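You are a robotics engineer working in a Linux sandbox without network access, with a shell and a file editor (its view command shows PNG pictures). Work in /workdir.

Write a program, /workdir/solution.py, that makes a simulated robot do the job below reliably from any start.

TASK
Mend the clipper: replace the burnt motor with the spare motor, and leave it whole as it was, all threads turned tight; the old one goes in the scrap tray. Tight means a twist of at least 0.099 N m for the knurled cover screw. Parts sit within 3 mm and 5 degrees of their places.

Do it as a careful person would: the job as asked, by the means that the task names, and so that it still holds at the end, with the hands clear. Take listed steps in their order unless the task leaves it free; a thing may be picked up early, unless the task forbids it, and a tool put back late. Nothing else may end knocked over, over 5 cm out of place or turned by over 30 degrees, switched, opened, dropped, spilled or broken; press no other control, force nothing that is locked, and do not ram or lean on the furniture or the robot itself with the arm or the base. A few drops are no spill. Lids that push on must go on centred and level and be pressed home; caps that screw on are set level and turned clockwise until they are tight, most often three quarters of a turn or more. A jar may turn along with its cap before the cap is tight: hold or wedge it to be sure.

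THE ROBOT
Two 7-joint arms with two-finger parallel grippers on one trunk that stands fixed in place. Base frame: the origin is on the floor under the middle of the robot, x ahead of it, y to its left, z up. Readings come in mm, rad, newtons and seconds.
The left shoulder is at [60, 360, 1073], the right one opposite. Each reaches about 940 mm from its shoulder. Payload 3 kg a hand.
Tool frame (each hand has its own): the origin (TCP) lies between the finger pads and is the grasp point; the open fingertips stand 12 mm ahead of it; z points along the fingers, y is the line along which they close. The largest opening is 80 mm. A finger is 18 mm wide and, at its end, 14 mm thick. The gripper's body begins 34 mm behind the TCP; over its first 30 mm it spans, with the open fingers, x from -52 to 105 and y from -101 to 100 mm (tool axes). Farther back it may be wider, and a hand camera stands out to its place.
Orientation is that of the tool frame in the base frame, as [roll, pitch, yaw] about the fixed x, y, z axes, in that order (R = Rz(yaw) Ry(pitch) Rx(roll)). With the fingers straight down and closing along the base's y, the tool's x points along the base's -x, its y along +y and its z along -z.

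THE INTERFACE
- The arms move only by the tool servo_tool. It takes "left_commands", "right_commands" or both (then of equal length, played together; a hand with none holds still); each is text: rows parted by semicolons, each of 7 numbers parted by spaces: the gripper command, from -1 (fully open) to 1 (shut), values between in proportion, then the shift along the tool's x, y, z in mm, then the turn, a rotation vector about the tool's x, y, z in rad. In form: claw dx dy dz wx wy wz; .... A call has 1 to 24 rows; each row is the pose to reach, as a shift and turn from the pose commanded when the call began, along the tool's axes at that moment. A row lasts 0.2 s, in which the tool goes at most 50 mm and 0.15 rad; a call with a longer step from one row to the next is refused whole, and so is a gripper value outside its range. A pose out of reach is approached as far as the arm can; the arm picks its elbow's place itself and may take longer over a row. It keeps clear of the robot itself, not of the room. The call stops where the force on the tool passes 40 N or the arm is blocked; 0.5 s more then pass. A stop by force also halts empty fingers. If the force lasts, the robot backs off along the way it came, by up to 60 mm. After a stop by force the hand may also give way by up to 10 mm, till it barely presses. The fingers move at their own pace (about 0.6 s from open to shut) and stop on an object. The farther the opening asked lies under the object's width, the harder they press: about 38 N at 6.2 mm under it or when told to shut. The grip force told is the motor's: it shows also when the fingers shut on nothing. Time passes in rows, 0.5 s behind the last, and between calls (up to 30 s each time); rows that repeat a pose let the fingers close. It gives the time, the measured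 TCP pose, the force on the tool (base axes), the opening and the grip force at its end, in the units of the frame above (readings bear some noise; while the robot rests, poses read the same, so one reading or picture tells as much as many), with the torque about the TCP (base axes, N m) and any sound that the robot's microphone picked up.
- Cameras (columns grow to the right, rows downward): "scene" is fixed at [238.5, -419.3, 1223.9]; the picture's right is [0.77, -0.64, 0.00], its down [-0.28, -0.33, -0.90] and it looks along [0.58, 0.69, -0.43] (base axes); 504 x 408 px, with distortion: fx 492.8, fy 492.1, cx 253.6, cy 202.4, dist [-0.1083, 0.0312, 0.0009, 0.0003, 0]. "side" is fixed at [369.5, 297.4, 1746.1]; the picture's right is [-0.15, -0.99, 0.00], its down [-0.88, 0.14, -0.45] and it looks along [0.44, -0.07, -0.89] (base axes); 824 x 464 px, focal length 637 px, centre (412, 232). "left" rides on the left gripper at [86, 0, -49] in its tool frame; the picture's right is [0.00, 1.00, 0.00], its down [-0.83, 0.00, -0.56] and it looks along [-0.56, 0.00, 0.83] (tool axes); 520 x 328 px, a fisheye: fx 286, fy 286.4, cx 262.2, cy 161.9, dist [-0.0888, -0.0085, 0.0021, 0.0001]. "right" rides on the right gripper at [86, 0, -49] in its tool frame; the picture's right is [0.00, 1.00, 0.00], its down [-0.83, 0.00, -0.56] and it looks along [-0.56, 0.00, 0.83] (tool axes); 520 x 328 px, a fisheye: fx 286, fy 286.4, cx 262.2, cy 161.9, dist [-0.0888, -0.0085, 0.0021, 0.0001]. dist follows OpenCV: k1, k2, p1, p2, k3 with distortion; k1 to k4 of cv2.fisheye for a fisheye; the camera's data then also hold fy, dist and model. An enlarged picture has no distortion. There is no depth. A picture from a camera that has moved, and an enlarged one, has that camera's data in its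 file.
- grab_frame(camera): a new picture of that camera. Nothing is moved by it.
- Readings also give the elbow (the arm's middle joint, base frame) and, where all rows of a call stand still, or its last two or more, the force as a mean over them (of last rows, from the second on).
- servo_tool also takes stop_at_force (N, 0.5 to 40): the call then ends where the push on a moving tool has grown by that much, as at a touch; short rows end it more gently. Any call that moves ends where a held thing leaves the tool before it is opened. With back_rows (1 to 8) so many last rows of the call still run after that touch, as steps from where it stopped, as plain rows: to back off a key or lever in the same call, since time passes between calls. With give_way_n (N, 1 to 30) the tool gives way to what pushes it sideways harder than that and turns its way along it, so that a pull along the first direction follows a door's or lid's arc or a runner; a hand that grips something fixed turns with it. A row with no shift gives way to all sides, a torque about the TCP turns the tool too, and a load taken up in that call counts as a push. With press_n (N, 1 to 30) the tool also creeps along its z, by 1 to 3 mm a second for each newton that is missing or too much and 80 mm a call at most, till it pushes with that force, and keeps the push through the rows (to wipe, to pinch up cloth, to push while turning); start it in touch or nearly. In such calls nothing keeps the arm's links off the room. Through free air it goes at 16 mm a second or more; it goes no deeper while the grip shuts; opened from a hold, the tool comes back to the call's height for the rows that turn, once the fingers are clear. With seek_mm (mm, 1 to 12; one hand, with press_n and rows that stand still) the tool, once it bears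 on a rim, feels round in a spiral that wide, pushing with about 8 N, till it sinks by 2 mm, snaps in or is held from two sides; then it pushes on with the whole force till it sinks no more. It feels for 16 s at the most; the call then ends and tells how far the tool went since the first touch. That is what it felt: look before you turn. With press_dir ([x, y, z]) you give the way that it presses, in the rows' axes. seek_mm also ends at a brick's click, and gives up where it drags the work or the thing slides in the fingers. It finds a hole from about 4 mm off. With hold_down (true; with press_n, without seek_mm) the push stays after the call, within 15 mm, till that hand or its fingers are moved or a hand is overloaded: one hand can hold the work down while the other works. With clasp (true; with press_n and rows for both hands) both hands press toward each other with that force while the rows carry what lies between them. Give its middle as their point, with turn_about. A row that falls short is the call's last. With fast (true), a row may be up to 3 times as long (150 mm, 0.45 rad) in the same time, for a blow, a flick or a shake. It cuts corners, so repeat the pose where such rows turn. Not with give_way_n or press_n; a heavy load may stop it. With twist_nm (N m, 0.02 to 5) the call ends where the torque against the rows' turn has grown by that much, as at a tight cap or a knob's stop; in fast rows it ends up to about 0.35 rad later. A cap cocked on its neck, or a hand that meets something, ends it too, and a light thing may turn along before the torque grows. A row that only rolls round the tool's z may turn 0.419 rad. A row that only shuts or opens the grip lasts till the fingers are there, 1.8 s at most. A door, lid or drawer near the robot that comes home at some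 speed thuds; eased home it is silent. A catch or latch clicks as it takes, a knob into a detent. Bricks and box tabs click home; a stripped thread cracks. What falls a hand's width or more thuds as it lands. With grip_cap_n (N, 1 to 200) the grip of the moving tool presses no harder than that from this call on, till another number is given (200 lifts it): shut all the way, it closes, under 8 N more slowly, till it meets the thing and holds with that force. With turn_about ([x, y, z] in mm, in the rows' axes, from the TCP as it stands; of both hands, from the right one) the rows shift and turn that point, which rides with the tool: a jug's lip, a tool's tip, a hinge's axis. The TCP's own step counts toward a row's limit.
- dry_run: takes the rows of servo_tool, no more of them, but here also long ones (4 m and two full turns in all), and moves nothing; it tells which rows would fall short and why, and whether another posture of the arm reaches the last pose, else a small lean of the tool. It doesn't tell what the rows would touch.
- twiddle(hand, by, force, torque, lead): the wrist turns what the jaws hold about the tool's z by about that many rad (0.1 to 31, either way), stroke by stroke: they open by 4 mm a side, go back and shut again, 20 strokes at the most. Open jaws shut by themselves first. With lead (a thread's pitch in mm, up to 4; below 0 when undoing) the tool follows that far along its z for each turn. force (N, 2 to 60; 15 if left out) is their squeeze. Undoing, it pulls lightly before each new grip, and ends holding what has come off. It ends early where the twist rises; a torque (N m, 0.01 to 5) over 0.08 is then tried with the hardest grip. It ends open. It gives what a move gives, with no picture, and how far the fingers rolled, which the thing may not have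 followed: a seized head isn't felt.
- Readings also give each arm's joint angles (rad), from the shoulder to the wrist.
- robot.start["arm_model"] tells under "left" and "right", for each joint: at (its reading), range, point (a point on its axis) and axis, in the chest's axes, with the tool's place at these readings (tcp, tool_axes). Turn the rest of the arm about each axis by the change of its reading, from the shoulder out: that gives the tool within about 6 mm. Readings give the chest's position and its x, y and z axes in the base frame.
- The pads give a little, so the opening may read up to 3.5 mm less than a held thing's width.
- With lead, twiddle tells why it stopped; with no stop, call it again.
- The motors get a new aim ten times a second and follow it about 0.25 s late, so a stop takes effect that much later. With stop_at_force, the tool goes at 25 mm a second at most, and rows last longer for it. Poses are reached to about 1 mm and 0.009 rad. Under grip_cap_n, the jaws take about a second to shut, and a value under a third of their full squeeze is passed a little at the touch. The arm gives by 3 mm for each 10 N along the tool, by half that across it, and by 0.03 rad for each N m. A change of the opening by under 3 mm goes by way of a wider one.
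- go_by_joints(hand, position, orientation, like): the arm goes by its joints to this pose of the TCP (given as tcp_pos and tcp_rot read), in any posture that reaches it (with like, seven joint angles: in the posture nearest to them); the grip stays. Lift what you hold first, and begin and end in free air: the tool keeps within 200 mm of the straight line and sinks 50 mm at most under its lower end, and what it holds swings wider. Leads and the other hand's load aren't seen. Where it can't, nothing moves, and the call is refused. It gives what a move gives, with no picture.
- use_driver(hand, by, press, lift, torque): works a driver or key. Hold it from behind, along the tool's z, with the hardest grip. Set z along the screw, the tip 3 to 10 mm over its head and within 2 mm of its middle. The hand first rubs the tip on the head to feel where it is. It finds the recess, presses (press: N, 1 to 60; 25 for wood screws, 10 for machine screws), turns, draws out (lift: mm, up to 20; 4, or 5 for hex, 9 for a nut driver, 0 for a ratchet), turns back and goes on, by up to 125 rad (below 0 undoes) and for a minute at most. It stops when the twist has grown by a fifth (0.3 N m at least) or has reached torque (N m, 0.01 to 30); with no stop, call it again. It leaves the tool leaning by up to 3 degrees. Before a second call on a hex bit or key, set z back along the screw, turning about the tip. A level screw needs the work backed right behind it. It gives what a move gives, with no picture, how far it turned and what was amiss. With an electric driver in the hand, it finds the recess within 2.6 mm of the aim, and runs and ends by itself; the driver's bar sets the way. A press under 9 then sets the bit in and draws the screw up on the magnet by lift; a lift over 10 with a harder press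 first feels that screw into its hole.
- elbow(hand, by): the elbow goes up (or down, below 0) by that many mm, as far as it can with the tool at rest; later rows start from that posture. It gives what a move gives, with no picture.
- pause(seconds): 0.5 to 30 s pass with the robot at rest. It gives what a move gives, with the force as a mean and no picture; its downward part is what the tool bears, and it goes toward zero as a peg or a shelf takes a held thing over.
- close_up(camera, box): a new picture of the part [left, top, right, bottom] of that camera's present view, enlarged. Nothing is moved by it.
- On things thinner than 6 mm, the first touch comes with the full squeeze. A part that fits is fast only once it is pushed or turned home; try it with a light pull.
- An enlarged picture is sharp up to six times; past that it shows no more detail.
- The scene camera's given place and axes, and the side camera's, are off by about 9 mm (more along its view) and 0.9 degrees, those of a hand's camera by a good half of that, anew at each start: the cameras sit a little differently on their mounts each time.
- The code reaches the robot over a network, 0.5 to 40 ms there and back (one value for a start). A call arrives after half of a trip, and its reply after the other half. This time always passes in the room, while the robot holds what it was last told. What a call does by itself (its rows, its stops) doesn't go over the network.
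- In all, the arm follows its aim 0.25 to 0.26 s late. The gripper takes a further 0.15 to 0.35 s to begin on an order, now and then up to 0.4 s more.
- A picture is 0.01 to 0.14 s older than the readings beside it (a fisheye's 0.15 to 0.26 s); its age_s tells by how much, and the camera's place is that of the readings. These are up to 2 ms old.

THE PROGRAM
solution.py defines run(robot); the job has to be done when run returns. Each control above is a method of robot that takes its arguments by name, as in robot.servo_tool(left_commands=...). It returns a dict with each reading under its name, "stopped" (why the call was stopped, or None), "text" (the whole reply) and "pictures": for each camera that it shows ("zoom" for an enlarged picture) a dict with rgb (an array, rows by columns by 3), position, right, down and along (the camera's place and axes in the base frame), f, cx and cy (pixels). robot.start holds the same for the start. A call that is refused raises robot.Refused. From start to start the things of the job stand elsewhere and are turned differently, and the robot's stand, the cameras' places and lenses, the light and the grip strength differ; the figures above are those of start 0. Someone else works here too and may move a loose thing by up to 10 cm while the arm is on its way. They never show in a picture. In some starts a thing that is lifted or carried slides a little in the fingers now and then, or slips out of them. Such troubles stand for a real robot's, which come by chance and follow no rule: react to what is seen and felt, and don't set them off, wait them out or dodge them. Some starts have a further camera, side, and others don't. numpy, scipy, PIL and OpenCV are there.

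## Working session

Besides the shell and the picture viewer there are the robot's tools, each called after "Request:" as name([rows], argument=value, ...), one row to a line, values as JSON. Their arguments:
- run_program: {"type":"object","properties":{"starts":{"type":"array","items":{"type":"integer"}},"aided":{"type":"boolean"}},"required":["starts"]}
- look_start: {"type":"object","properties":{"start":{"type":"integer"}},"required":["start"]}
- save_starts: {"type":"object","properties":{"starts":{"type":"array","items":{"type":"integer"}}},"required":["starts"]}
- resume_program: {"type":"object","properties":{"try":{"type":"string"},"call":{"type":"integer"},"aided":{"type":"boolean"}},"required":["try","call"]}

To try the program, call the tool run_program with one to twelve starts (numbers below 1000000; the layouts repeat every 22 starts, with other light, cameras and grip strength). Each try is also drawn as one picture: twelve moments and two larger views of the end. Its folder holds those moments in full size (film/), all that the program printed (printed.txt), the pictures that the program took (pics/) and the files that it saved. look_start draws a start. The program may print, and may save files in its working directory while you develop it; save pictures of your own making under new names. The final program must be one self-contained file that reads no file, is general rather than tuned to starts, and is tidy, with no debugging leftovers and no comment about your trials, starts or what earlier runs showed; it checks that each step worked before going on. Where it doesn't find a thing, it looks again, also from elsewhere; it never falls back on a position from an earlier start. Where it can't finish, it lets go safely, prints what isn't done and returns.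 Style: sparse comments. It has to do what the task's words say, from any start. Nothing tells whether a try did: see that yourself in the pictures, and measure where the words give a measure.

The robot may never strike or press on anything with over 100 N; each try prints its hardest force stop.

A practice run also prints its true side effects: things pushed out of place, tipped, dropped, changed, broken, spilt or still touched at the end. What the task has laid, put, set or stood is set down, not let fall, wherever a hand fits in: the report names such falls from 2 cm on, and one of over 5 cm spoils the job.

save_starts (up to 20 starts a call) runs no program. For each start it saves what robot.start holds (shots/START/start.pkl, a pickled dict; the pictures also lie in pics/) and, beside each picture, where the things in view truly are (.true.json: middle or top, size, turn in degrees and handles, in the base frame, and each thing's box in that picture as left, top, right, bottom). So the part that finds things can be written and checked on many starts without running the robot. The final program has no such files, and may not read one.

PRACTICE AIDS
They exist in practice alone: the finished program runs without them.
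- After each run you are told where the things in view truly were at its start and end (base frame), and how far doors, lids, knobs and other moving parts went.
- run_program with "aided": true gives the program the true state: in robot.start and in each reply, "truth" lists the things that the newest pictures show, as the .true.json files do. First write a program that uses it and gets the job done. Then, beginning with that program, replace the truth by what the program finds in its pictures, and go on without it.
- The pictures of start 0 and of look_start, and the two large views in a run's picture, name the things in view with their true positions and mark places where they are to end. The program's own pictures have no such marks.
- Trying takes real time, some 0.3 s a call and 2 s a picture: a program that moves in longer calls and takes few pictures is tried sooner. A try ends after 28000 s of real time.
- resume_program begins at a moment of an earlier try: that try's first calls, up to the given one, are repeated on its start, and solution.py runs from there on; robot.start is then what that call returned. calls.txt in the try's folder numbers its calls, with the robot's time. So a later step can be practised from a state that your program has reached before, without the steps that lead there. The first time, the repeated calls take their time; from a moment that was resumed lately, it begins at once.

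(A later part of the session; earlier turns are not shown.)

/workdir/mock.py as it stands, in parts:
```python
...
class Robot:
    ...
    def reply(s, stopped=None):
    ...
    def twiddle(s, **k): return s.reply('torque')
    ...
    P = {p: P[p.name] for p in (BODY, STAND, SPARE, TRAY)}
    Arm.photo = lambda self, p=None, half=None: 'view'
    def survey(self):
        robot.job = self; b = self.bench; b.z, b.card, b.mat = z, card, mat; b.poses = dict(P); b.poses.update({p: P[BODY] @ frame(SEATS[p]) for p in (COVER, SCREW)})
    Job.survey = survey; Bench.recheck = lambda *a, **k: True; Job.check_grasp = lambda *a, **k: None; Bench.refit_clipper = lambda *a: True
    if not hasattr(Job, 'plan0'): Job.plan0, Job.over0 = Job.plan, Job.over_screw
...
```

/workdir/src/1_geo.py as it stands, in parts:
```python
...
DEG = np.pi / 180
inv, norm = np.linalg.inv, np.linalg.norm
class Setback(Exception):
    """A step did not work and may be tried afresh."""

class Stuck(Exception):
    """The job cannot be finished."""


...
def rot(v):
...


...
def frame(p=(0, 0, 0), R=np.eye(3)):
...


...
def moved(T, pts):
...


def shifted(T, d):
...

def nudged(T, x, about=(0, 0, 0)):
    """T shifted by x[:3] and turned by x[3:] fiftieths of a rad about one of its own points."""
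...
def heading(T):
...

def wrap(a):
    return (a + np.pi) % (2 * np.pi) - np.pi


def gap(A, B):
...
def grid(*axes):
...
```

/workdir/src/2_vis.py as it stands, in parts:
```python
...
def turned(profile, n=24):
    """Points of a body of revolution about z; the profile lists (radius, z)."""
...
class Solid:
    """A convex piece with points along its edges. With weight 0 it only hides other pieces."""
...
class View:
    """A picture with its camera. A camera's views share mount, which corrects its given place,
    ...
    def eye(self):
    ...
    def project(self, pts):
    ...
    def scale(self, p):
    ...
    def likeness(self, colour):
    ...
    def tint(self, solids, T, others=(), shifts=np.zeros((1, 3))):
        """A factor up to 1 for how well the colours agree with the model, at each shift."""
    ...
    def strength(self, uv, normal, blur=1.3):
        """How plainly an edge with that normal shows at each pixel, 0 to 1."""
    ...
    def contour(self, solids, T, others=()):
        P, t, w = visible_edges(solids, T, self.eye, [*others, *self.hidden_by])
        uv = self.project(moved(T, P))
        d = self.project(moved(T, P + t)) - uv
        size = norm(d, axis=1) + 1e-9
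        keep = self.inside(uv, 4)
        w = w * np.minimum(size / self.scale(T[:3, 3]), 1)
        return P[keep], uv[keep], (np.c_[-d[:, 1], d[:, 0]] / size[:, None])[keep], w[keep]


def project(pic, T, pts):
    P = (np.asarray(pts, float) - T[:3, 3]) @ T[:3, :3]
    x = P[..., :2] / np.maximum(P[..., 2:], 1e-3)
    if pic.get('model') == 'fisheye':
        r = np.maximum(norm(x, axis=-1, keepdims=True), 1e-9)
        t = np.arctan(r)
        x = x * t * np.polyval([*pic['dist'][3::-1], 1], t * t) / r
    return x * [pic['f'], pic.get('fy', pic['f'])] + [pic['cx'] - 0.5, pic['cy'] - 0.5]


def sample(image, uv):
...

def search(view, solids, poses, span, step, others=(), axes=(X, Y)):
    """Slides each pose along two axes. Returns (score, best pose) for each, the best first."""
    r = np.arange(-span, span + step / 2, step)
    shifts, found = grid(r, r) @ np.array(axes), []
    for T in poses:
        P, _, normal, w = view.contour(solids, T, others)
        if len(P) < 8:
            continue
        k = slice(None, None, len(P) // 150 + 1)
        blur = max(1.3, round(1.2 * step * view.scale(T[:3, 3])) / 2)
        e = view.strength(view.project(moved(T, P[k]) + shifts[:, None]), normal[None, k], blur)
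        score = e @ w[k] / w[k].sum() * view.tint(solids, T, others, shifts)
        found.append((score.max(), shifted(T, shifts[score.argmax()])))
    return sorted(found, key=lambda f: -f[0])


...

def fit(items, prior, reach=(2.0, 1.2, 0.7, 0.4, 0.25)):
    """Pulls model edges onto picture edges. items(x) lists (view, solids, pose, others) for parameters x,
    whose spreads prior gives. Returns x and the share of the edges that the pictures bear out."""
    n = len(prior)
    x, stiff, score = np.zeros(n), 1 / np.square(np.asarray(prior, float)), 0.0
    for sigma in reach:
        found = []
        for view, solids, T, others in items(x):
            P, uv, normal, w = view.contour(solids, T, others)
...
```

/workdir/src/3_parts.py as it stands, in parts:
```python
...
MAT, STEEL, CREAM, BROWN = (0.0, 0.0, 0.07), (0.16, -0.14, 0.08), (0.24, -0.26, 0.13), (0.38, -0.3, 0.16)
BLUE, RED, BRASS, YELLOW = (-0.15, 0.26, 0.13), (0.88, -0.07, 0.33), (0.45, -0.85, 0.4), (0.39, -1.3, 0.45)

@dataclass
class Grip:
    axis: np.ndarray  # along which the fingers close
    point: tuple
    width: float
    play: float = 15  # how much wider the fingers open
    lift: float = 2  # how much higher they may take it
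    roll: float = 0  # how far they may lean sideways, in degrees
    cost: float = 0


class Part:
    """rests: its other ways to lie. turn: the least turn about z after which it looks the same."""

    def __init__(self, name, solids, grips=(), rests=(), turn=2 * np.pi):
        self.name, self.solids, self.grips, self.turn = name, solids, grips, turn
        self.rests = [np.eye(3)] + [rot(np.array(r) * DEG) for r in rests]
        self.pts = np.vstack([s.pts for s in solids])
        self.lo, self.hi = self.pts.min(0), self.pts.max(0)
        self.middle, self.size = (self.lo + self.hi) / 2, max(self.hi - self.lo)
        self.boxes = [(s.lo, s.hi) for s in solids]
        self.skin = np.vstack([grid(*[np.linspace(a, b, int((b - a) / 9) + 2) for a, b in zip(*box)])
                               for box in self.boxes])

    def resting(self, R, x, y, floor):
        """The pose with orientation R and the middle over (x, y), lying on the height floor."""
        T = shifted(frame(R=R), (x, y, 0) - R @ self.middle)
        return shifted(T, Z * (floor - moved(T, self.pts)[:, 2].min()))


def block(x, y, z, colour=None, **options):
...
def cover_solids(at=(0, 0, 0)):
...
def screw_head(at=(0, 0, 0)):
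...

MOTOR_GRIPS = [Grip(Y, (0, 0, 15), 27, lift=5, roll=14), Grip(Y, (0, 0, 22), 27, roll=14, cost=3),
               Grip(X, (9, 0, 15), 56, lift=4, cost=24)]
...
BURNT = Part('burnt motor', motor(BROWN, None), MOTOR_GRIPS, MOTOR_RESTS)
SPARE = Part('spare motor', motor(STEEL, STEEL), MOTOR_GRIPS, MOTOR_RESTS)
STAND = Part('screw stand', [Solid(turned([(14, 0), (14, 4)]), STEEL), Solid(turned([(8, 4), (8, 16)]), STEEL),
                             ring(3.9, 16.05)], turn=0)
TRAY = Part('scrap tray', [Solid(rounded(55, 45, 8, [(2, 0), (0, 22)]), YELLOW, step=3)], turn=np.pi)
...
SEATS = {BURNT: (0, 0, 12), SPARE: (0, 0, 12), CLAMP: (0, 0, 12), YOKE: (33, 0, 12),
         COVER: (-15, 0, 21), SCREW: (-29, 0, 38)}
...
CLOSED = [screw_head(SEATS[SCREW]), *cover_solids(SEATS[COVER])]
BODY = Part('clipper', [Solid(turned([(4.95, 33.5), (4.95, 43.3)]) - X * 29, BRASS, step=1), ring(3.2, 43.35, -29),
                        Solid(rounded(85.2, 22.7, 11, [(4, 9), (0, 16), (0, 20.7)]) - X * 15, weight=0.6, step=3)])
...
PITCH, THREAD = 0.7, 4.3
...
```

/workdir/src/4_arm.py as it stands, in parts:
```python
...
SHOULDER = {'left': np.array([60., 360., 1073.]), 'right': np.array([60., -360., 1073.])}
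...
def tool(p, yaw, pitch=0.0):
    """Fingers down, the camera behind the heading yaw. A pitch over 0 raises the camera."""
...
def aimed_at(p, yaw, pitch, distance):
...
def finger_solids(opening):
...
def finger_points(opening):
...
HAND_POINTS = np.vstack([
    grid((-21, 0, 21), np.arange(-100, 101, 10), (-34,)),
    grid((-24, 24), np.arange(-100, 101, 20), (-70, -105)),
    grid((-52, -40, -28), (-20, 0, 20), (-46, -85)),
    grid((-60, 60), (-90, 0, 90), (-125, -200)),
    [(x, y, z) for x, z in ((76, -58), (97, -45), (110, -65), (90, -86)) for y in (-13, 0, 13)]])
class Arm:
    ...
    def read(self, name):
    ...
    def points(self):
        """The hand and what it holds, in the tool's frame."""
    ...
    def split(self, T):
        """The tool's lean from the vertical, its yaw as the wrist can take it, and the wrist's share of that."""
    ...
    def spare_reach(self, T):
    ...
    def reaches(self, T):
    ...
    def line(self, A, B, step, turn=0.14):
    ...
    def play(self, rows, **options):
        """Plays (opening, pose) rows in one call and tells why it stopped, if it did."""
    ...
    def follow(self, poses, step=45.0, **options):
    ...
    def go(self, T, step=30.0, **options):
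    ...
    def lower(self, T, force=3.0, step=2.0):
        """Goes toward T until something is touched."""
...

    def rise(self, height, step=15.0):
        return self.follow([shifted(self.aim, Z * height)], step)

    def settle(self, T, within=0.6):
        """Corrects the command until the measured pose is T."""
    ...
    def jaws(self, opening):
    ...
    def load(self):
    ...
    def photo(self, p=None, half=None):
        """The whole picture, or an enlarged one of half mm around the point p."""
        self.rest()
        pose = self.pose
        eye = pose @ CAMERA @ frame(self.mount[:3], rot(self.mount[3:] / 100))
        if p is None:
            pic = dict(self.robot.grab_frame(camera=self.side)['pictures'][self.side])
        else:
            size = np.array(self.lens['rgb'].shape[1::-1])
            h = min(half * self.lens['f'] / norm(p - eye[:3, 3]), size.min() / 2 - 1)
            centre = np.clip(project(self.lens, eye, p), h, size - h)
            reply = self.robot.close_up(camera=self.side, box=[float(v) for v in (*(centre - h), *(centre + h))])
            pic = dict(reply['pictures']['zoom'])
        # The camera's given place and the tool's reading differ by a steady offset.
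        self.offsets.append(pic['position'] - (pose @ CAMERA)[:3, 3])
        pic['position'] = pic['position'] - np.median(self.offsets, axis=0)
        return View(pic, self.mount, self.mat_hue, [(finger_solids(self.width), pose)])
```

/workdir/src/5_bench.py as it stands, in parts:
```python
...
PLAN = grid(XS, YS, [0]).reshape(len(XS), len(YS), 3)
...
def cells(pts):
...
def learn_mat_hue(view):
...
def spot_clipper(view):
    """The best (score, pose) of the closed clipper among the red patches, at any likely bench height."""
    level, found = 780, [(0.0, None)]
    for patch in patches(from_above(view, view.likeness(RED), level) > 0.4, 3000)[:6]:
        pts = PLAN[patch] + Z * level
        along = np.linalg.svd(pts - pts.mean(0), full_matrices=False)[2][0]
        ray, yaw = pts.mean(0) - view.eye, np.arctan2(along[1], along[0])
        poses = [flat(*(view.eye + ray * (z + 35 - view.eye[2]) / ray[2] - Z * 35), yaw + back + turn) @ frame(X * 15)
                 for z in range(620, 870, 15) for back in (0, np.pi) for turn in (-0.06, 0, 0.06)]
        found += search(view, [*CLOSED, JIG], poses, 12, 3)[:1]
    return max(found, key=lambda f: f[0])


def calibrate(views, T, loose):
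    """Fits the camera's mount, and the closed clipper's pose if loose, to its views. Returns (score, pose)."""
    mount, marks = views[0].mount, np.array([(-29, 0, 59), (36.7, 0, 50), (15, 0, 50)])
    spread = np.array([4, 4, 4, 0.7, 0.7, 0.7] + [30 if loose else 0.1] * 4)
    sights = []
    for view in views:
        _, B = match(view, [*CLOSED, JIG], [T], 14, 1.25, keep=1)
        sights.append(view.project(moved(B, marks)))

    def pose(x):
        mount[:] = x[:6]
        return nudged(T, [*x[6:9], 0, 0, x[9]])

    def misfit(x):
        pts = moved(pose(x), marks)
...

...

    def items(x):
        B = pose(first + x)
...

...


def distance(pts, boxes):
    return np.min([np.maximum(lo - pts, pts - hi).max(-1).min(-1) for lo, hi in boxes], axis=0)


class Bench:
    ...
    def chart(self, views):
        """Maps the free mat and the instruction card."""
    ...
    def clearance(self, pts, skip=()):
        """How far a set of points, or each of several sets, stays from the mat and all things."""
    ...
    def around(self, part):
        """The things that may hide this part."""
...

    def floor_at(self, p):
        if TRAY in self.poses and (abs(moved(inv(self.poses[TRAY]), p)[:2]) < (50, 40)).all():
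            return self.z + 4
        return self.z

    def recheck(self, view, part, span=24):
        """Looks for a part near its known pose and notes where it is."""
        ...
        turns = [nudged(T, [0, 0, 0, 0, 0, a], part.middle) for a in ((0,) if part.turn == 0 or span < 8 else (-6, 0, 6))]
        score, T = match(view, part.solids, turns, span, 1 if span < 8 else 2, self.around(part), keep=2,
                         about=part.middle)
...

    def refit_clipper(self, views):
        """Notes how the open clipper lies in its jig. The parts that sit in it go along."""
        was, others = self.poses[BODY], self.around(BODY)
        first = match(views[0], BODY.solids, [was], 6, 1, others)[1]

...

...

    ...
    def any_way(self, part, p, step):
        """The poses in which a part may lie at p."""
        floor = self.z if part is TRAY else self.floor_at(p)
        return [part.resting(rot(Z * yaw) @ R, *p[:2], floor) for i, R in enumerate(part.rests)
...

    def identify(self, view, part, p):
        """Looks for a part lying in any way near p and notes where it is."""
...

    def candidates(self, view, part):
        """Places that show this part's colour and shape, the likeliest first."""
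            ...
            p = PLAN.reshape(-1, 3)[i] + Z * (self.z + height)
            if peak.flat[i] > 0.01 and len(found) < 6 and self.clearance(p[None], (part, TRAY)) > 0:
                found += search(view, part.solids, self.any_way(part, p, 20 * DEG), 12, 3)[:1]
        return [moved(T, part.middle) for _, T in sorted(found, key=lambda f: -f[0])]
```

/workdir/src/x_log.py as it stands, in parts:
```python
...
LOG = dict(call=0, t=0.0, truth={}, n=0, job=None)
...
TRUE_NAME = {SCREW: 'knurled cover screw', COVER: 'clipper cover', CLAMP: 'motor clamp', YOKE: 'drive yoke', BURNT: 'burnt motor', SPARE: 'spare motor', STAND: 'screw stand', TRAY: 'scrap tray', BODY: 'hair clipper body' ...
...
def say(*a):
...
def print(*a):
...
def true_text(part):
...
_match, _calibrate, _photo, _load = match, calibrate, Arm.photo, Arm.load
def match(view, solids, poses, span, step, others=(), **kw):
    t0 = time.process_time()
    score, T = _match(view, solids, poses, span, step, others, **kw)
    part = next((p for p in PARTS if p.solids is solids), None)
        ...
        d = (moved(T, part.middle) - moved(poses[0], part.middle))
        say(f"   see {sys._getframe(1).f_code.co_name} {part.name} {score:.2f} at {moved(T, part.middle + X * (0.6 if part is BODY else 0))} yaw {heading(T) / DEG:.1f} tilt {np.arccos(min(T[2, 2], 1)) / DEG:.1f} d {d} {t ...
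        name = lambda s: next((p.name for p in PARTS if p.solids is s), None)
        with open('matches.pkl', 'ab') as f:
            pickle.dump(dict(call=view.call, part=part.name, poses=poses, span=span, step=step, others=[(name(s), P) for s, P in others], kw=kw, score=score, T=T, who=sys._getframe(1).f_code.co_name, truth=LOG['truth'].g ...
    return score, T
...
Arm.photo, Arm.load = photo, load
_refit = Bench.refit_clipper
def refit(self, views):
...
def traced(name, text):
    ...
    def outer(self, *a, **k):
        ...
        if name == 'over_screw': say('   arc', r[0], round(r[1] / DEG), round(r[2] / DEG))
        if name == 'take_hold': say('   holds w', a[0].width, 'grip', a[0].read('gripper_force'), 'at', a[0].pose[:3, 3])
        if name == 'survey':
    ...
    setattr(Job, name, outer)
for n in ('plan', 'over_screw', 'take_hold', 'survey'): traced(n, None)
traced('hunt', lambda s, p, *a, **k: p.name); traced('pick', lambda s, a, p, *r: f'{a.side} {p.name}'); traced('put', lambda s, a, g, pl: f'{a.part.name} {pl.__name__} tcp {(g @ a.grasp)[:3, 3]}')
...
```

View /workdir/v/a.png

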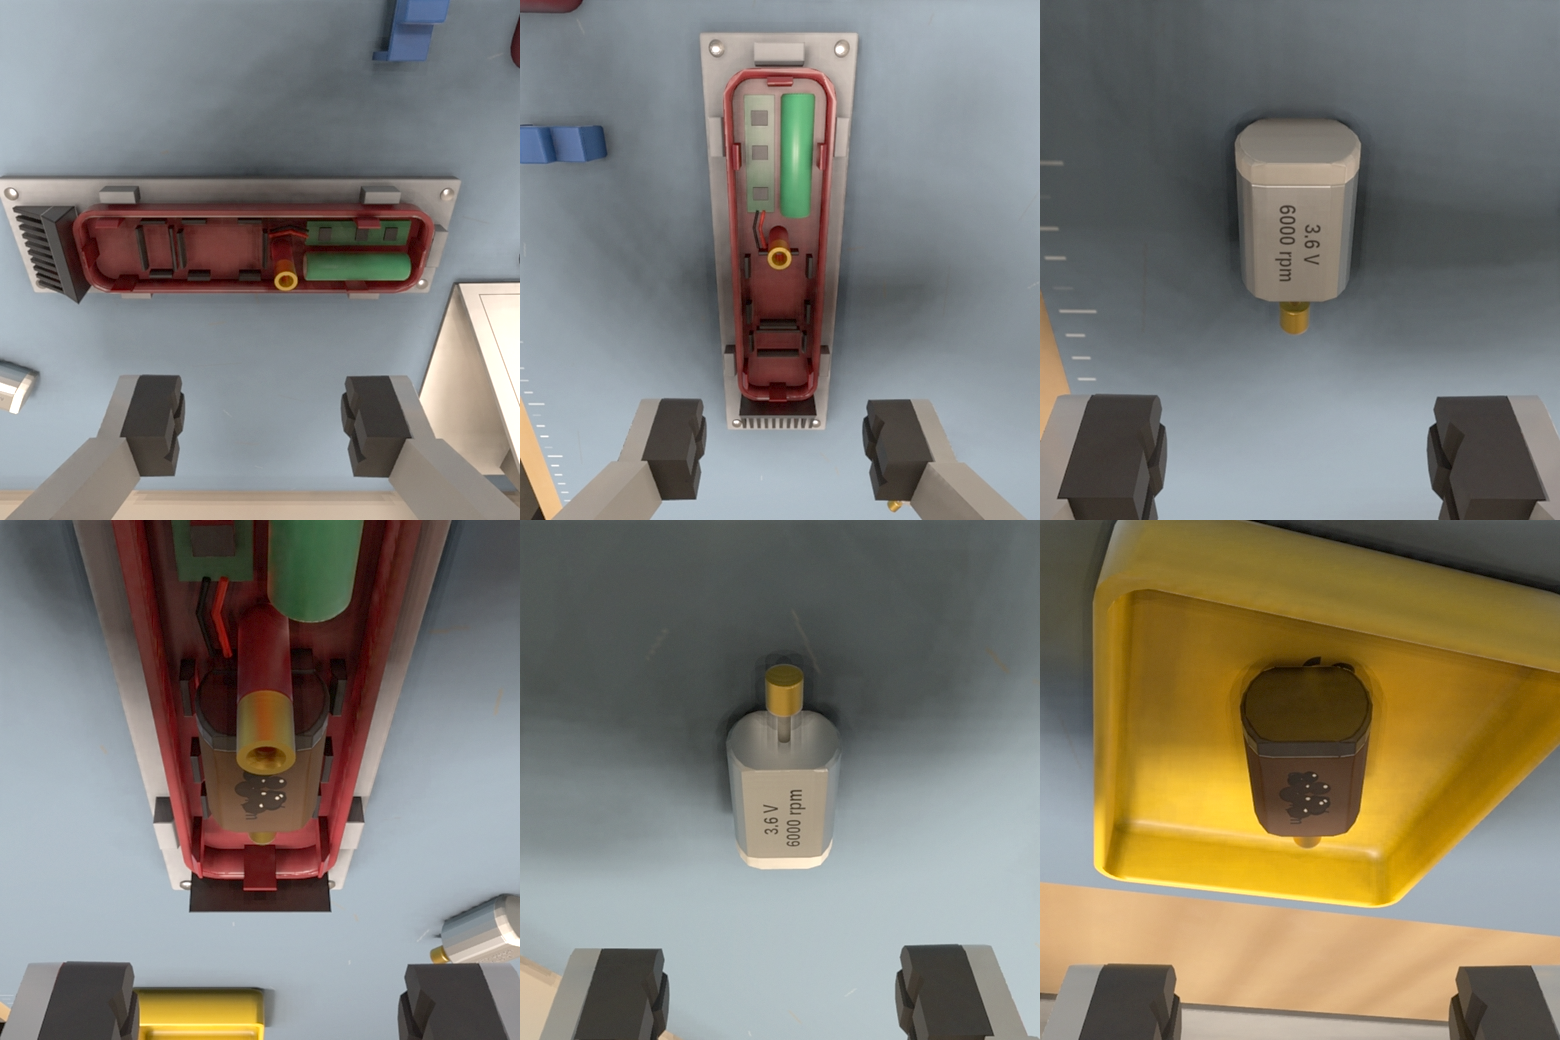

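```bash
cd /workdir && mkdir -p old && cp -r src old/src_ctx3 && python3 - <<'E'
import re
def sub(f, a, b, n=1):
    s = open(f).read(); assert s.count(a) >= 1, (f, a[:60]); open(f, 'w').write(s.replace(a, b) if n == 0 else s.replace(a, b, n))
def between(f, a, b, new):
    s = open(f).read(); i = s.index(a); j = s.index(b, i) if b else len(s); open(f, 'w').write(s[:i] + new + s[j:])
f = 'src/2_vis.py'
sub(f, '''        return P[keep], uv[keep], (np.c_[-d[:, 1], d[:, 0]] / size[:, None])[keep], w[keep]
''', '''        return P[keep], uv[keep], (np.c_[-d[:, 1], d[:, 0]] / size[:, None])[keep], w[keep]

    def agreement(self, solids, T, others, shifts, step):
        """How well edges and colours bear out the model at each of the shifts, which lie step apart."""
        P, _, normal, w = self.contour(solids, T, others)
        if len(P) < 8:
            return np.zeros(len(shifts))
        k = slice(None, None, len(P) // 150 + 1)
        blur = max(1.3, round(1.2 * step * self.scale(T[:3, 3])) / 2)
        e = self.strength(self.project(moved(T, P[k]) + shifts[:, None]), normal[None, k], blur)
        return e @ w[k] / w[k].sum() * self.tint(solids, T, others, shifts)
''')
between(f, 'def search(', 'def fit(', '''def search(views, solids, poses, span, step, others=(), slides=(X, Y)):
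    """Slides each pose along some axes. Returns (score, best pose) for each, the best first."""
    shifts, found = grid(*[np.arange(-span, span + step / 2, step)] * len(slides)) @ np.array(slides), []
    for T in poses:
        score = np.mean([view.agreement(solids, T, others, shifts, step) for view in views], axis=0)
        found.append((score.max(), shifted(T, shifts[score.argmax()])))
    return sorted(found, key=lambda f: -f[0])


def match(views, solids, poses, span, step, others=(), slides=(X, Y), turns=(Z,), keep=3, about=(0, 0, 0)):
    """The best (score, pose) of a model that may slide along some axes and turn about others."""
    best, n = (0.0, poses[0]), len(slides)
    for _, T in search(views, solids, poses, span, step, others, slides)[:keep]:
        def pose(x, T=T):
            return nudged(T, [*(x[:n] @ np.array(slides)), *(x[n:] @ np.array(turns))], about)

        x, score = fit(lambda x: [(view, solids, pose(x), others) for view in views], [4] * n + [6] * len(turns),
                       (0.7 * step, 1, 0.6, 0.35, 0.25))
        score *= np.mean([view.tint(solids, pose(x), others) for view in views])
        if score > best[0]:
            best = (score, pose(x))
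    return best


''')
f = 'src/1_geo.py'
sub(f, '''def wrap(a):''', '''def tilt(T):
    return np.arccos(np.clip(T[2, 2], -1, 1))


def wrap(a):''')
f = 'src/3_parts.py'
between(f, '@dataclass', '    def resting', '''@dataclass
class Grip:
    """A way to take a part from above or, with a face, from any side."""
    axis: np.ndarray  # along which the fingers close
    point: tuple
    width: float
    play: float = 15  # how much wider the fingers open
    lift: float = 2  # how much higher they may take it
    roll: float = 0  # how far they may lean sideways, in degrees
    cost: float = 0
    face: tuple = None  # half the size of what the pads can bear on


class Part:
    """rests: its other ways to lie. turn: the least turn about z after which it looks the same."""

    def __init__(self, name, solids, grips=(), rests=(), turn=2 * np.pi):
        self.name, self.solids, self.grips, self.turn = name, solids, grips, turn
        self.rests = [np.eye(3)] + [rot(np.array(r) * DEG) for r in rests]
        self.pts = np.vstack([s.pts for s in solids])
        self.lo, self.hi = self.pts.min(0), self.pts.max(0)
        self.middle, self.size = (self.lo + self.hi) / 2, max(self.hi - self.lo)
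        self.boxes = [(s.lo, s.hi) for s in solids]
        self.skin = np.vstack([grid(*[np.linspace(a, b, int((b - a) / 9) + 2) for a, b in zip(*box)])
                               for box in self.boxes])

''')
between(f, 'MOTOR_GRIPS =', 'BURNT = ', '''MOTOR_GRIPS = [Grip(Y, (0, 0, 15), 27, lift=4, roll=14), Grip(Y, (0, 0, 21), 27, play=10, roll=14, cost=10),
               Grip(X, (9, 0, 15), 56, lift=4, cost=24), Grip(Y, (0, 0, 10), 27, play=10, roll=40, face=(12, 0, 2)),
               Grip(X, (9, 0, 10), 56, play=10, face=(0, 3, 3)), Grip(Z, (0, 0, 10), 20, play=10, face=(12, 8, 0))]
MOTOR_RESTS = [(90, 0, 0), (-90, 0, 0), (0, -90, 0)]
BOX_RESTS = [(0, 90, 0), (90, 0, 0), (180, 0, 0)]

SCREW = Part('screw', [screw_head(), Solid(turned([(2, 0.5), (2, 11)], 12), step=1)],
             [Grip(Y, (0, 0, 24.5), 16, lift=0), Grip(Y, (0, 0, 15.8), 16, play=10, face=(1, 0, 4.5))],
             [(0, 90, 0), (180, 0, 0)], turn=0)
COVER = Part('cover', cover_solids(),
             [*[Grip(Y, (x, 0, 17), 46, cost=abs(x) / 4) for x in (0, 20, 40)],
              Grip(Y, (0, 0, 8), 46, roll=15, face=(12, 0, 8)), Grip(Z, (0, 0, 14), 28, roll=15, face=(12, 12, 0))],
             [(90, 0, 0), (-90, 0, 0)])
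CLAMP = Part('clamp', [block((-6.6, 6.6), (-17.3, 17.3), (20.8, 23.5), BLUE),
                       block((-6.6, 6.6), (-5.9, 5.9), (23.5, 31.7), BLUE),
                       *[block((-6.6, 6.6), (s * 14.4, s * 17.3), (0, 20.8), BLUE) for s in (1, -1)]],
             [Grip(Y, (0, 0, 24.5), 35), Grip(X, (0, 0, 33.2), 13.2, play=4, lift=0, cost=20),
              Grip(Y, (0, 0, 13), 35, play=10, face=(6, 0, 10)), Grip(X, (0, 0, 25), 13.2, play=10, face=(0, 9, 5)),
              Grip(Y, (0, 0, 27.7), 11.8, play=8, cost=10, face=(6, 0, 4))], BOX_RESTS, turn=np.pi)
YOKE = Part('yoke', [block((-6, 6), (-13, 13), (15, 24), CREAM),
                     *[block((-6, 6), (s * 4.5, s * 13), (0, 15), CREAM) for s in (1, -1)]],
            [Grip(Y, (0, 0, 22.5), 26), Grip(Y, (0, 0, 13), 26, play=10, face=(6, 0, 11)),
             Grip(X, (0, 0, 14), 12, play=10, face=(0, 12, 10))], BOX_RESTS, turn=np.pi)
''')
f = 'src/4_arm.py'
sub(f, '''        return View(pic, self.mount, self.mat_hue, [(finger_solids(self.width), pose)])''',
'''        held = [(self.part.solids, pose @ inv(self.grasp))] if self.part else []
        return View(pic, self.mount, self.mat_hue, [(finger_solids(self.width), pose), *held])''')
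sub(f, '''    def rise(self, height''', '''    def seek(self):
        """Feels round for the hole under what is held, and sinks into it."""
        self.play([(self.opening, self.aim)] * 2, press_n=6, seek_mm=4, press_dir=[float(v) for v in -self.aim[2, :3]])
        self.aim = self.pose

    def rise(self, height''')
f = 'src/5_bench.py'
sub(f, "search(view, [*CLOSED", "search([view], [*CLOSED")
sub(f, "match(view, [*CLOSED", "match([view], [*CLOSED")
sub(f, "match(view, part.solids, turns", "match([view], part.solids, turns")
sub(f, "match(views[0], BODY", "match(views[:1], BODY")
sub(f, "search(view, part.solids", "search([view], part.solids")
sub(f, "self.clearance(p[None], (part, TRAY)) > 0", "self.clearance(p[None], (part, TRAY, STAND)) > 0")
between(f, '    def identify', '    def candidates', '''    def identify(self, views, part, p, region=None):
        """Looks for a part that lies flat near p, or in any way in a region, and notes where it is."""
        self.poses.pop(part, None)
        others = self.around(part)
        best = match(views, part.solids, self.any_way(part, p, 10 * DEG), 18, 2, others, keep=5, about=part.middle)
        if best[0] < 0.68 and part.grips:
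            odd = [tumbled(views, part, q, others) for q in coloured_spots(views, part, region)]
            best = max([best] + [(score - 0.04, T) for score, T in odd], key=lambda f: f[0])
        if best[0] > 0.5:
            self.poses[part] = best[1]
        return best[0] > 0.5

''')
sub(f, '''def distance(pts, boxes):''', '''def coloured_spots(views, part, region):
    """The few points of a region round which all views show the part's colour."""
    like, found = 1.0, []
    for view in views:
        blur = 0.3 * np.median(part.hi - part.lo) * view.scale(region.mean(0))
        image = cv2.GaussianBlur(view.likeness(part.solids[0].colour), (0, 0), blur)
        like = like * sample(image, view.project(region[:, None]))[:, 0]
    least = max(0.1 * like.max(), 0.06 ** len(views))
    while like.max() > least and len(found) < 4:
        found.append(region[like.argmax()])
        like[norm(region - found[-1], axis=1) < 14] = 0
    return found


def tumbled(views, part, p, others):
    """The best (score, pose) of a part that may lie at any angle near p."""
    step = 20 * DEG
    poses = [frame(p, rot(Z * yaw) @ rot(Y * lean) @ rot(Z * spin)) @ frame(-part.middle)
             for lean in np.arange(0, 3.2 if part.size < 50 else 1.5, step)
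             for yaw in np.linspace(0, 2 * np.pi, int(17 * abs(np.sin(lean))) + 1, endpoint=False)
             for spin in np.arange(0, max(part.turn, 0.1), step)]
    best = search(views, part.solids, poses, 8, 4, others, (X, Y, Z))[:20]
    poses = [nudged(T, [0, 0, 0, *w], part.middle) for _, T in best for w in grid(*[(-6, 0, 6)] * 3)]
    return match(views, part.solids, poses, 2, 2, others, (X, Y, Z), (X, Y, Z), 8, part.middle)


def distance(pts, boxes):''')
sub(f, '''    def floor_at(self, p):
        if TRAY in self.poses and (abs(moved(inv(self.poses[TRAY]), p)[:2]) < (50, 40)).all():
            return self.z + 4
        return self.z
''', '''    def in_tray(self, p):
        return TRAY in self.poses and (abs(moved(inv(self.poses[TRAY]), p)) < (46, 36, 26)).all()
''')
sub(f, "floor = self.z if part is TRAY else self.floor_at(p)", "floor = self.z + 4 * self.in_tray(p)")
E
cat > src/6_job.py <<'E'
# The job

PARKED = {'left': tool((450, 420, 1060), 0), 'right': tool((450, -420, 1060), 0)}
OVERVIEWS = [tool((x, y, 1080), yaw * DEG) for x, y, yaw in ((520, 250, 0), (520, -80, 0), (480, 80, 35), (480, 80, -35))]
HOVER, LIFTED_CLIPPER, TIGHT, AWKWARD = 55, 1.2, 0.14, 40
MOTOR_GAP = 2  # the fingers meet the clipper's rim with the motor this far above its seat
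TRIALS = [(0, 0), (1.2, 0), (-1.2, 0), (0, 1.2), (0, -1.2), (2.4, 0), (-2.4, 0), (0, 0)]


def from_the_top(part, grip):
    yaws = np.arange(0, 360, 180 if part.turn else 30) + 90 * grip.axis[0]
    rolls, lifts = np.unique(np.linspace(-grip.roll, grip.roll, 5)), np.unique(np.linspace(0, grip.lift, 3))
    for yaw, pitch, roll, lift in grid(yaws, range(-40, 60, 10), rolls, lifts):
        lean = nudged(np.eye(4), [0, 0, 0, 50 * roll * DEG, 0, 0], part.middle)
        yield abs(pitch) / 2 + abs(roll) + 2 * lift, lean @ tool(grip.point + Z * lift, yaw * DEG, pitch * DEG)


def from_any_side(part, grip):
    face = grid(*[np.linspace(-h, h, 7) if h else [0] for h in grip.face])
    rolls = np.unique(np.linspace(-grip.roll, grip.roll, 5))
    for y, angle, roll in itertools.product((grip.axis, -grip.axis), range(0, 360, 10), rolls):
        z = rot(y * angle * DEG) @ np.roll(y, 1)
        R = rot(X * roll * DEG) @ np.array([np.cross(y, z), y, z]).T
        for back, aside in grid(range(0, 19, 3), (-5, 0, 5)):
            cover = (abs(face @ R + (aside, 0, back)) < (8.5, 20, 11)).all(1).mean()
            if cover > 0.2:
                yield (60 - 35 * cover + abs(roll) / 4 + abs(aside) + back / 2,
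                       frame(grip.point - R @ (aside, 0, back), R))


@functools.cache
def grasps(part):
    """(cost, the tool's pose in the part's frame, grip), the plainest first."""
    found = [(grip.cost + cost, grasp, grip) for grip in part.grips
             for cost, grasp in (from_any_side if grip.face else from_the_top)(part, grip)
             if distance(moved(grasp, HAND_POINTS), part.boxes) > 5]
    return sorted(found, key=lambda f: f[0])


class Job:
    def __init__(self, robot):
        self.robot, self.bench = robot, Bench()
        self.left, self.right = self.arms = Arm(robot, 'left'), Arm(robot, 'right')
        self.spoilt = []  # tool poses at which something went wrong

    # Getting about

    def margin(self, arm, poses):
        if self.bench.z is None:
            return np.inf
        pts = arm.points()
        return self.bench.clearance(np.array([moved(T, pts) for T in poses])).min()

    def park(self, arm):
        if gap(arm.pose, PARKED[arm.side])[0] > 20:
            self.cross(arm, PARKED[arm.side])

    def travel(self, arm, goal):
        self.park(self.right if arm is self.left else self.left)
        self.cross(arm, goal)

    def cross(self, arm, goal):
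        """Goes up, over and down, as low as keeps the hand and its load clear of everything."""
        start = arm.aim = arm.pose
        for height in np.arange(min(start[2, 3], goal[2, 3]), 1150, 5):
            A, B = (shifted(T, Z * max(height - T[2, 3], 0)) for T in (start, goal))
            if self.margin(arm, [A, *arm.line(A, B, 12)]) > 14:
                break
        why = arm.follow([A, A, B, B, goal], 22 if arm.part else 45)
        self.check_hold(arm)
        if why:
            raise Setback(f'the {arm.side} arm was stopped on its way: {why}')

    def look(self, arm, p, half, distance, yaw=0, pitch=0):
        """A picture of p from about the given side, leaning as much as reach demands."""
        axis = np.cross(p - SHOULDER[arm.side], Z)
        for lean, more in grid(range(0, 56, 7), (0, 40, 80)):
            T = frame(p, rot(axis / norm(axis) * lean * DEG)) @ aimed_at(0 * Z, yaw * DEG, pitch * DEG, distance + more)
            if arm.reaches(T) and arm.spare_reach(T) > 10 and self.margin(arm, [T]) > 18:
                self.travel(arm, T)
                return arm.photo(p, half) if half else arm.photo()

    def look_round(self, p, half, distance, count):
        """Pictures of p from as many sides."""
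        views = (self.look(self.left, p, half, distance, *side) for side in ((0, 0), (-90, 15), (70, 10), (-45, -10)))
        return list(itertools.islice(filter(None, views), count))

    # Finding things

    def overview(self, T):
        self.travel(self.left, T)
        return self.left.photo()

    def survey(self):
        bench, views, best = self.bench, [], (0.0, None)
        for T in OVERVIEWS:
            views.append(self.overview(T))
            if len(views) == 1:
                learn_mat_hue(views[0])
            best = max(best, spot_clipper(views[-1]), key=lambda f: f[0])
            if len(views) > 1 and best[0] > 0.45:
                break
        if best[0] < 0.3:
            raise Stuck('the clipper was not found')
        self.place_clipper(best[1], views)
        self.learn_camera(self.left, [(250, 0, 0), (140, 60, 0), (170, 0, -20), (140, -90, 22), (210, -90, -10),
                                      (160, -160, 0)], views)
        for part in (STAND, SPARE, TRAY):
            self.hunt(part, views)
        self.learn_camera(self.right, [(300, 60, -12), (260, 0, -12), (280, 110, -5), (170, 50, 0)])

    def place_clipper(self, T, views):
        self.bench.z = T[2, 3]
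        self.bench.poses.update({BODY: T, **{part: T @ frame(SEATS[part]) for part in (COVER, SCREW)}})
        self.bench.chart(views)

    def learn_camera(self, arm, sides, overviews=None):
        """Calibrates a hand's camera on the closed clipper. With overviews, it also refines the clipper's pose."""
        views, score = [], 0.0
        for side in sides:
            body = self.bench.poses[BODY]
            view = self.look(arm, moved(body, (-2, 0, 52)), 55, *side)
            if view:
                if not arm.mat_hue.any():
                    learn_mat_hue(arm.photo())
                views.append(view)
                score, body = calibrate(views, body, loose=bool(overviews))
                if overviews:
                    self.place_clipper(body, overviews)
        if score < 0.4:
            raise Stuck(f'the {arm.side} camera does not show the clipper well enough')

    def hunt(self, part, views=()):
        """Finds a part whose place is not known: on the mat, in the tray or on the clipper."""
        bench, tried = self.bench, []
        last = bench.poses.pop(part, None)

        def on_bench(view):
            for p in bench.candidates(view, part)[:2] if view else ():
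                if sum(norm(p - q) < 20 for q in tried) < 2:
                    tried.append(p)
                    close = self.look_round(p, part.size / 2 + 25, 130 + part.size, 2)
                    region = p + grid(range(-24, 25, 3), range(-24, 25, 3), range(-3, 28, 3))
                    if close and bench.identify(close, part, p, region):
                        return True

        def on_clipper():
            body = bench.poses[BODY]
            region = moved(body, grid(range(-120, 121, 4), range(-48, 49, 4), range(10, 70, 4)))
            p = moved(body, (-5, 0, 30))
            return bench.identify(self.look_round(p, 115, 220, 3), part, p, region)

        if any(map(on_bench, views)):
            return
        if last is not None and on_bench(self.look(self.left, np.r_[last[:2, 3], bench.z], None, 260)):
            return
        if not (part.grips and on_clipper() or any(on_bench(self.overview(T)) for T in OVERVIEWS)):
            raise Stuck(f'the {part.name} was not found')

    def inspect(self):
        """Looks at the open clipper from its side and from its end."""
        for sides in (((0, 5), (-90, 10)), ((40, 0), (-60, -10))):
            p = moved(self.bench.poses[BODY], (-15, 0, 25))
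            views = [view for side in sides if (view := self.look(self.left, p, 90, 175, *side))]
            if views and self.bench.refit_clipper(views):
                return
        raise Stuck('the open clipper is not seen where it was')

    # Places: lists of (cost, pose), the best first

    def seat(self, part):
        T = self.bench.poses[BODY] @ frame(SEATS[part])
        return self.alike(part, shifted(T, Z * {SCREW: THREAD, SPARE: MOTOR_GAP}.get(part, 0)))

    def stand(self, part):
        return self.alike(part, shifted(self.bench.poses[STAND], Z * 6))

    @staticmethod
    def alike(part, T):
        return [(0, T @ frame(R=rot(Z * yaw))) for yaw in np.arange(0, 6.28, part.turn or 15 * DEG)]

    def tray(self, part):
        found = []
        for x, y, yaw in grid((-14, 0, 14), (-10, 0, 10), range(0, 360, 15)):
            T = part.resting(rot(Z * yaw * DEG), x, y, 4)
            if (abs(moved(T, part.pts)[:, :2]) < (44, 34)).all():
                found.append((np.hypot(x, y) / 2, self.bench.poses[TRAY] @ T))
        return sorted(found, key=lambda f: f[0])

    def on_mat(self, part, near, arm, ways):
        """Free places round the point near, from which that arm can take the part again."""
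        bench, found = self.bench, []
        room = bench.room(part)
        spots = PLAN[::6, ::6][room[::6, ::6] > 30]
        far = norm((spots - near)[:, :2], axis=1) / 15
        far += np.maximum(norm((spots - SHOULDER[arm.side])[:, :2], axis=1) - 760, 0)
        for (extra, R), turn in itertools.product(ways, range(-150, 181, 30)):
            T = part.resting(rot(Z * (heading(bench.poses[BODY]) + turn * DEG)) @ R, 0, 0, bench.z)
            free = room[cells(spots[:, None] + moved(T, part.skin))].min(1)
            cost = far + np.maximum(42 - free, 0) / 2 + np.where(free > 22, 0, np.inf)
            # A part that lies on its side is easiest to right with its top toward the robot.
            cost += extra + (20 * T[0, 2] if extra else abs(turn) / 15)
            found += [(cost[i], shifted(T, spots[i])) for i in np.argsort(cost)[:3 if extra else 20]]
        return sorted((f for f in found if f[0] < np.inf), key=lambda f: f[0])

    def mat(self, part):
        return self.on_mat(part, self.bench.poses[BODY][:3, 3] + (-90, 210, 0), self.left, [(0, np.eye(3))])

    def between(self, part):
        """Places where a part can wait for another grasp or the other hand: upright, else on a side, else anyhow."""
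        poses = self.bench.poses
        taker = self.right if part is BURNT and poses[TRAY][1, 3] < 0 else self.left
        ways = [(100 * tilt(R), R) for R in part.rests] + [(400, self.where(part)[:3, :3])]
        return self.on_mat(part, poses[BODY][:3, 3] * (1, 0, 0) - (100, 0, 0), taker, ways)

    # Planning

    @property
    def holder(self):
        return next((arm for arm in self.arms if arm.part), None)

    def where(self, part):
        return self.holder.pose @ inv(self.holder.grasp) if self.holder else self.bench.poses[part]

    def effort(self, arm, part, T, grip):
        """How awkward the tool pose T is for taking or leaving the part."""
        if T[2, 2] > -0.45 or moved(T, finger_points(grip.width))[:, 2].min() < self.bench.z + 0.5:
            return np.inf
        if not (arm.reaches(T) and arm.reaches(shifted(T, Z * 40)) and arm.reaches(T @ frame(-Z * HOVER))):
            return np.inf
        fingers = self.bench.clearance(moved(T, finger_points(grip.width + grip.play)), [part])
        hand = self.bench.clearance(moved(T, HAND_POINTS), [part])
        if fingers < 0 or hand < 0:
            return np.inf
        failures = sum(off < 25 and turn < 0.25 for off, turn in (gap(T, S) for S in self.spoilt))
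        return (3 * max(10 - hand, 0) + max(15 - arm.spare_reach(T), 0) + 2 * abs(arm.split(T)[2])
                + 20 * (1 + T[2, 2]) + 15 * failures)

    def plan(self, part, goals, arms):
        """The cheapest (arm, grasp, grip, goal) that takes the part to one of the goals, and its cost."""
        best, least, holder = None, np.inf, self.holder
        ups = np.array([goal[2, :3] for _, goal in goals]).reshape(-1, 3)
        for arm in arms:
            options = [(0, arm.grasp, arm.grip)] if arm is holder else [] if holder else grasps(part)
            for cost, grasp, grip in options:
                cost += 10 * (arm is self.right)
                if cost < least and not holder:
                    cost += self.effort(arm, part, self.bench.poses[part] @ grasp, grip)
                for i in np.flatnonzero(ups @ grasp[:3, 2] < -0.45) if cost < least else ():
                    extra, goal = goals[i]
                    if cost + extra >= least:
                        break
                    total = cost + extra + self.effort(arm, part, goal @ grasp, grip)
                    if total < least:
                        best, least = (arm, grasp, grip, goal), total
        return best, least

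    def next_carry(self, part, place, detour):
        """The place to go to next, and the plan for it. detour is what a stop on the mat is reckoned to cost."""
        free = [self.left] if self.bench.fitted(part) else self.arms
        plan, cost = self.plan(part, place(part), free if place == self.tray else [self.left])
        if cost > 2 * detour:
            other, first = self.plan(part, self.between(part), free)
            if first + detour < cost:
                return self.between, other
        if not plan:
            raise Stuck(f'no way to carry the {part.name} was found')
        return place, plan

    def bring(self, part, place):
        """Takes a part to a place, by way of the mat if one grasp will not do, and tries afresh after setbacks."""
        bench, detour = self.bench, AWKWARD / 2
        self.spoilt = []
        for _ in range(14):
            try:
                if part not in bench.poses and not self.holder:
                    self.hunt(part)
                if place == self.tray and not self.holder and bench.in_tray(moved(bench.poses[part], part.middle)):
                    return
                way, (arm, grasp, grip, goal) = self.next_carry(part, place, detour)
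                if not arm.part:
                    self.pick(arm, part, grasp, grip)
                self.put(arm, goal, way)
                if way == place:
                    return
                detour += AWKWARD
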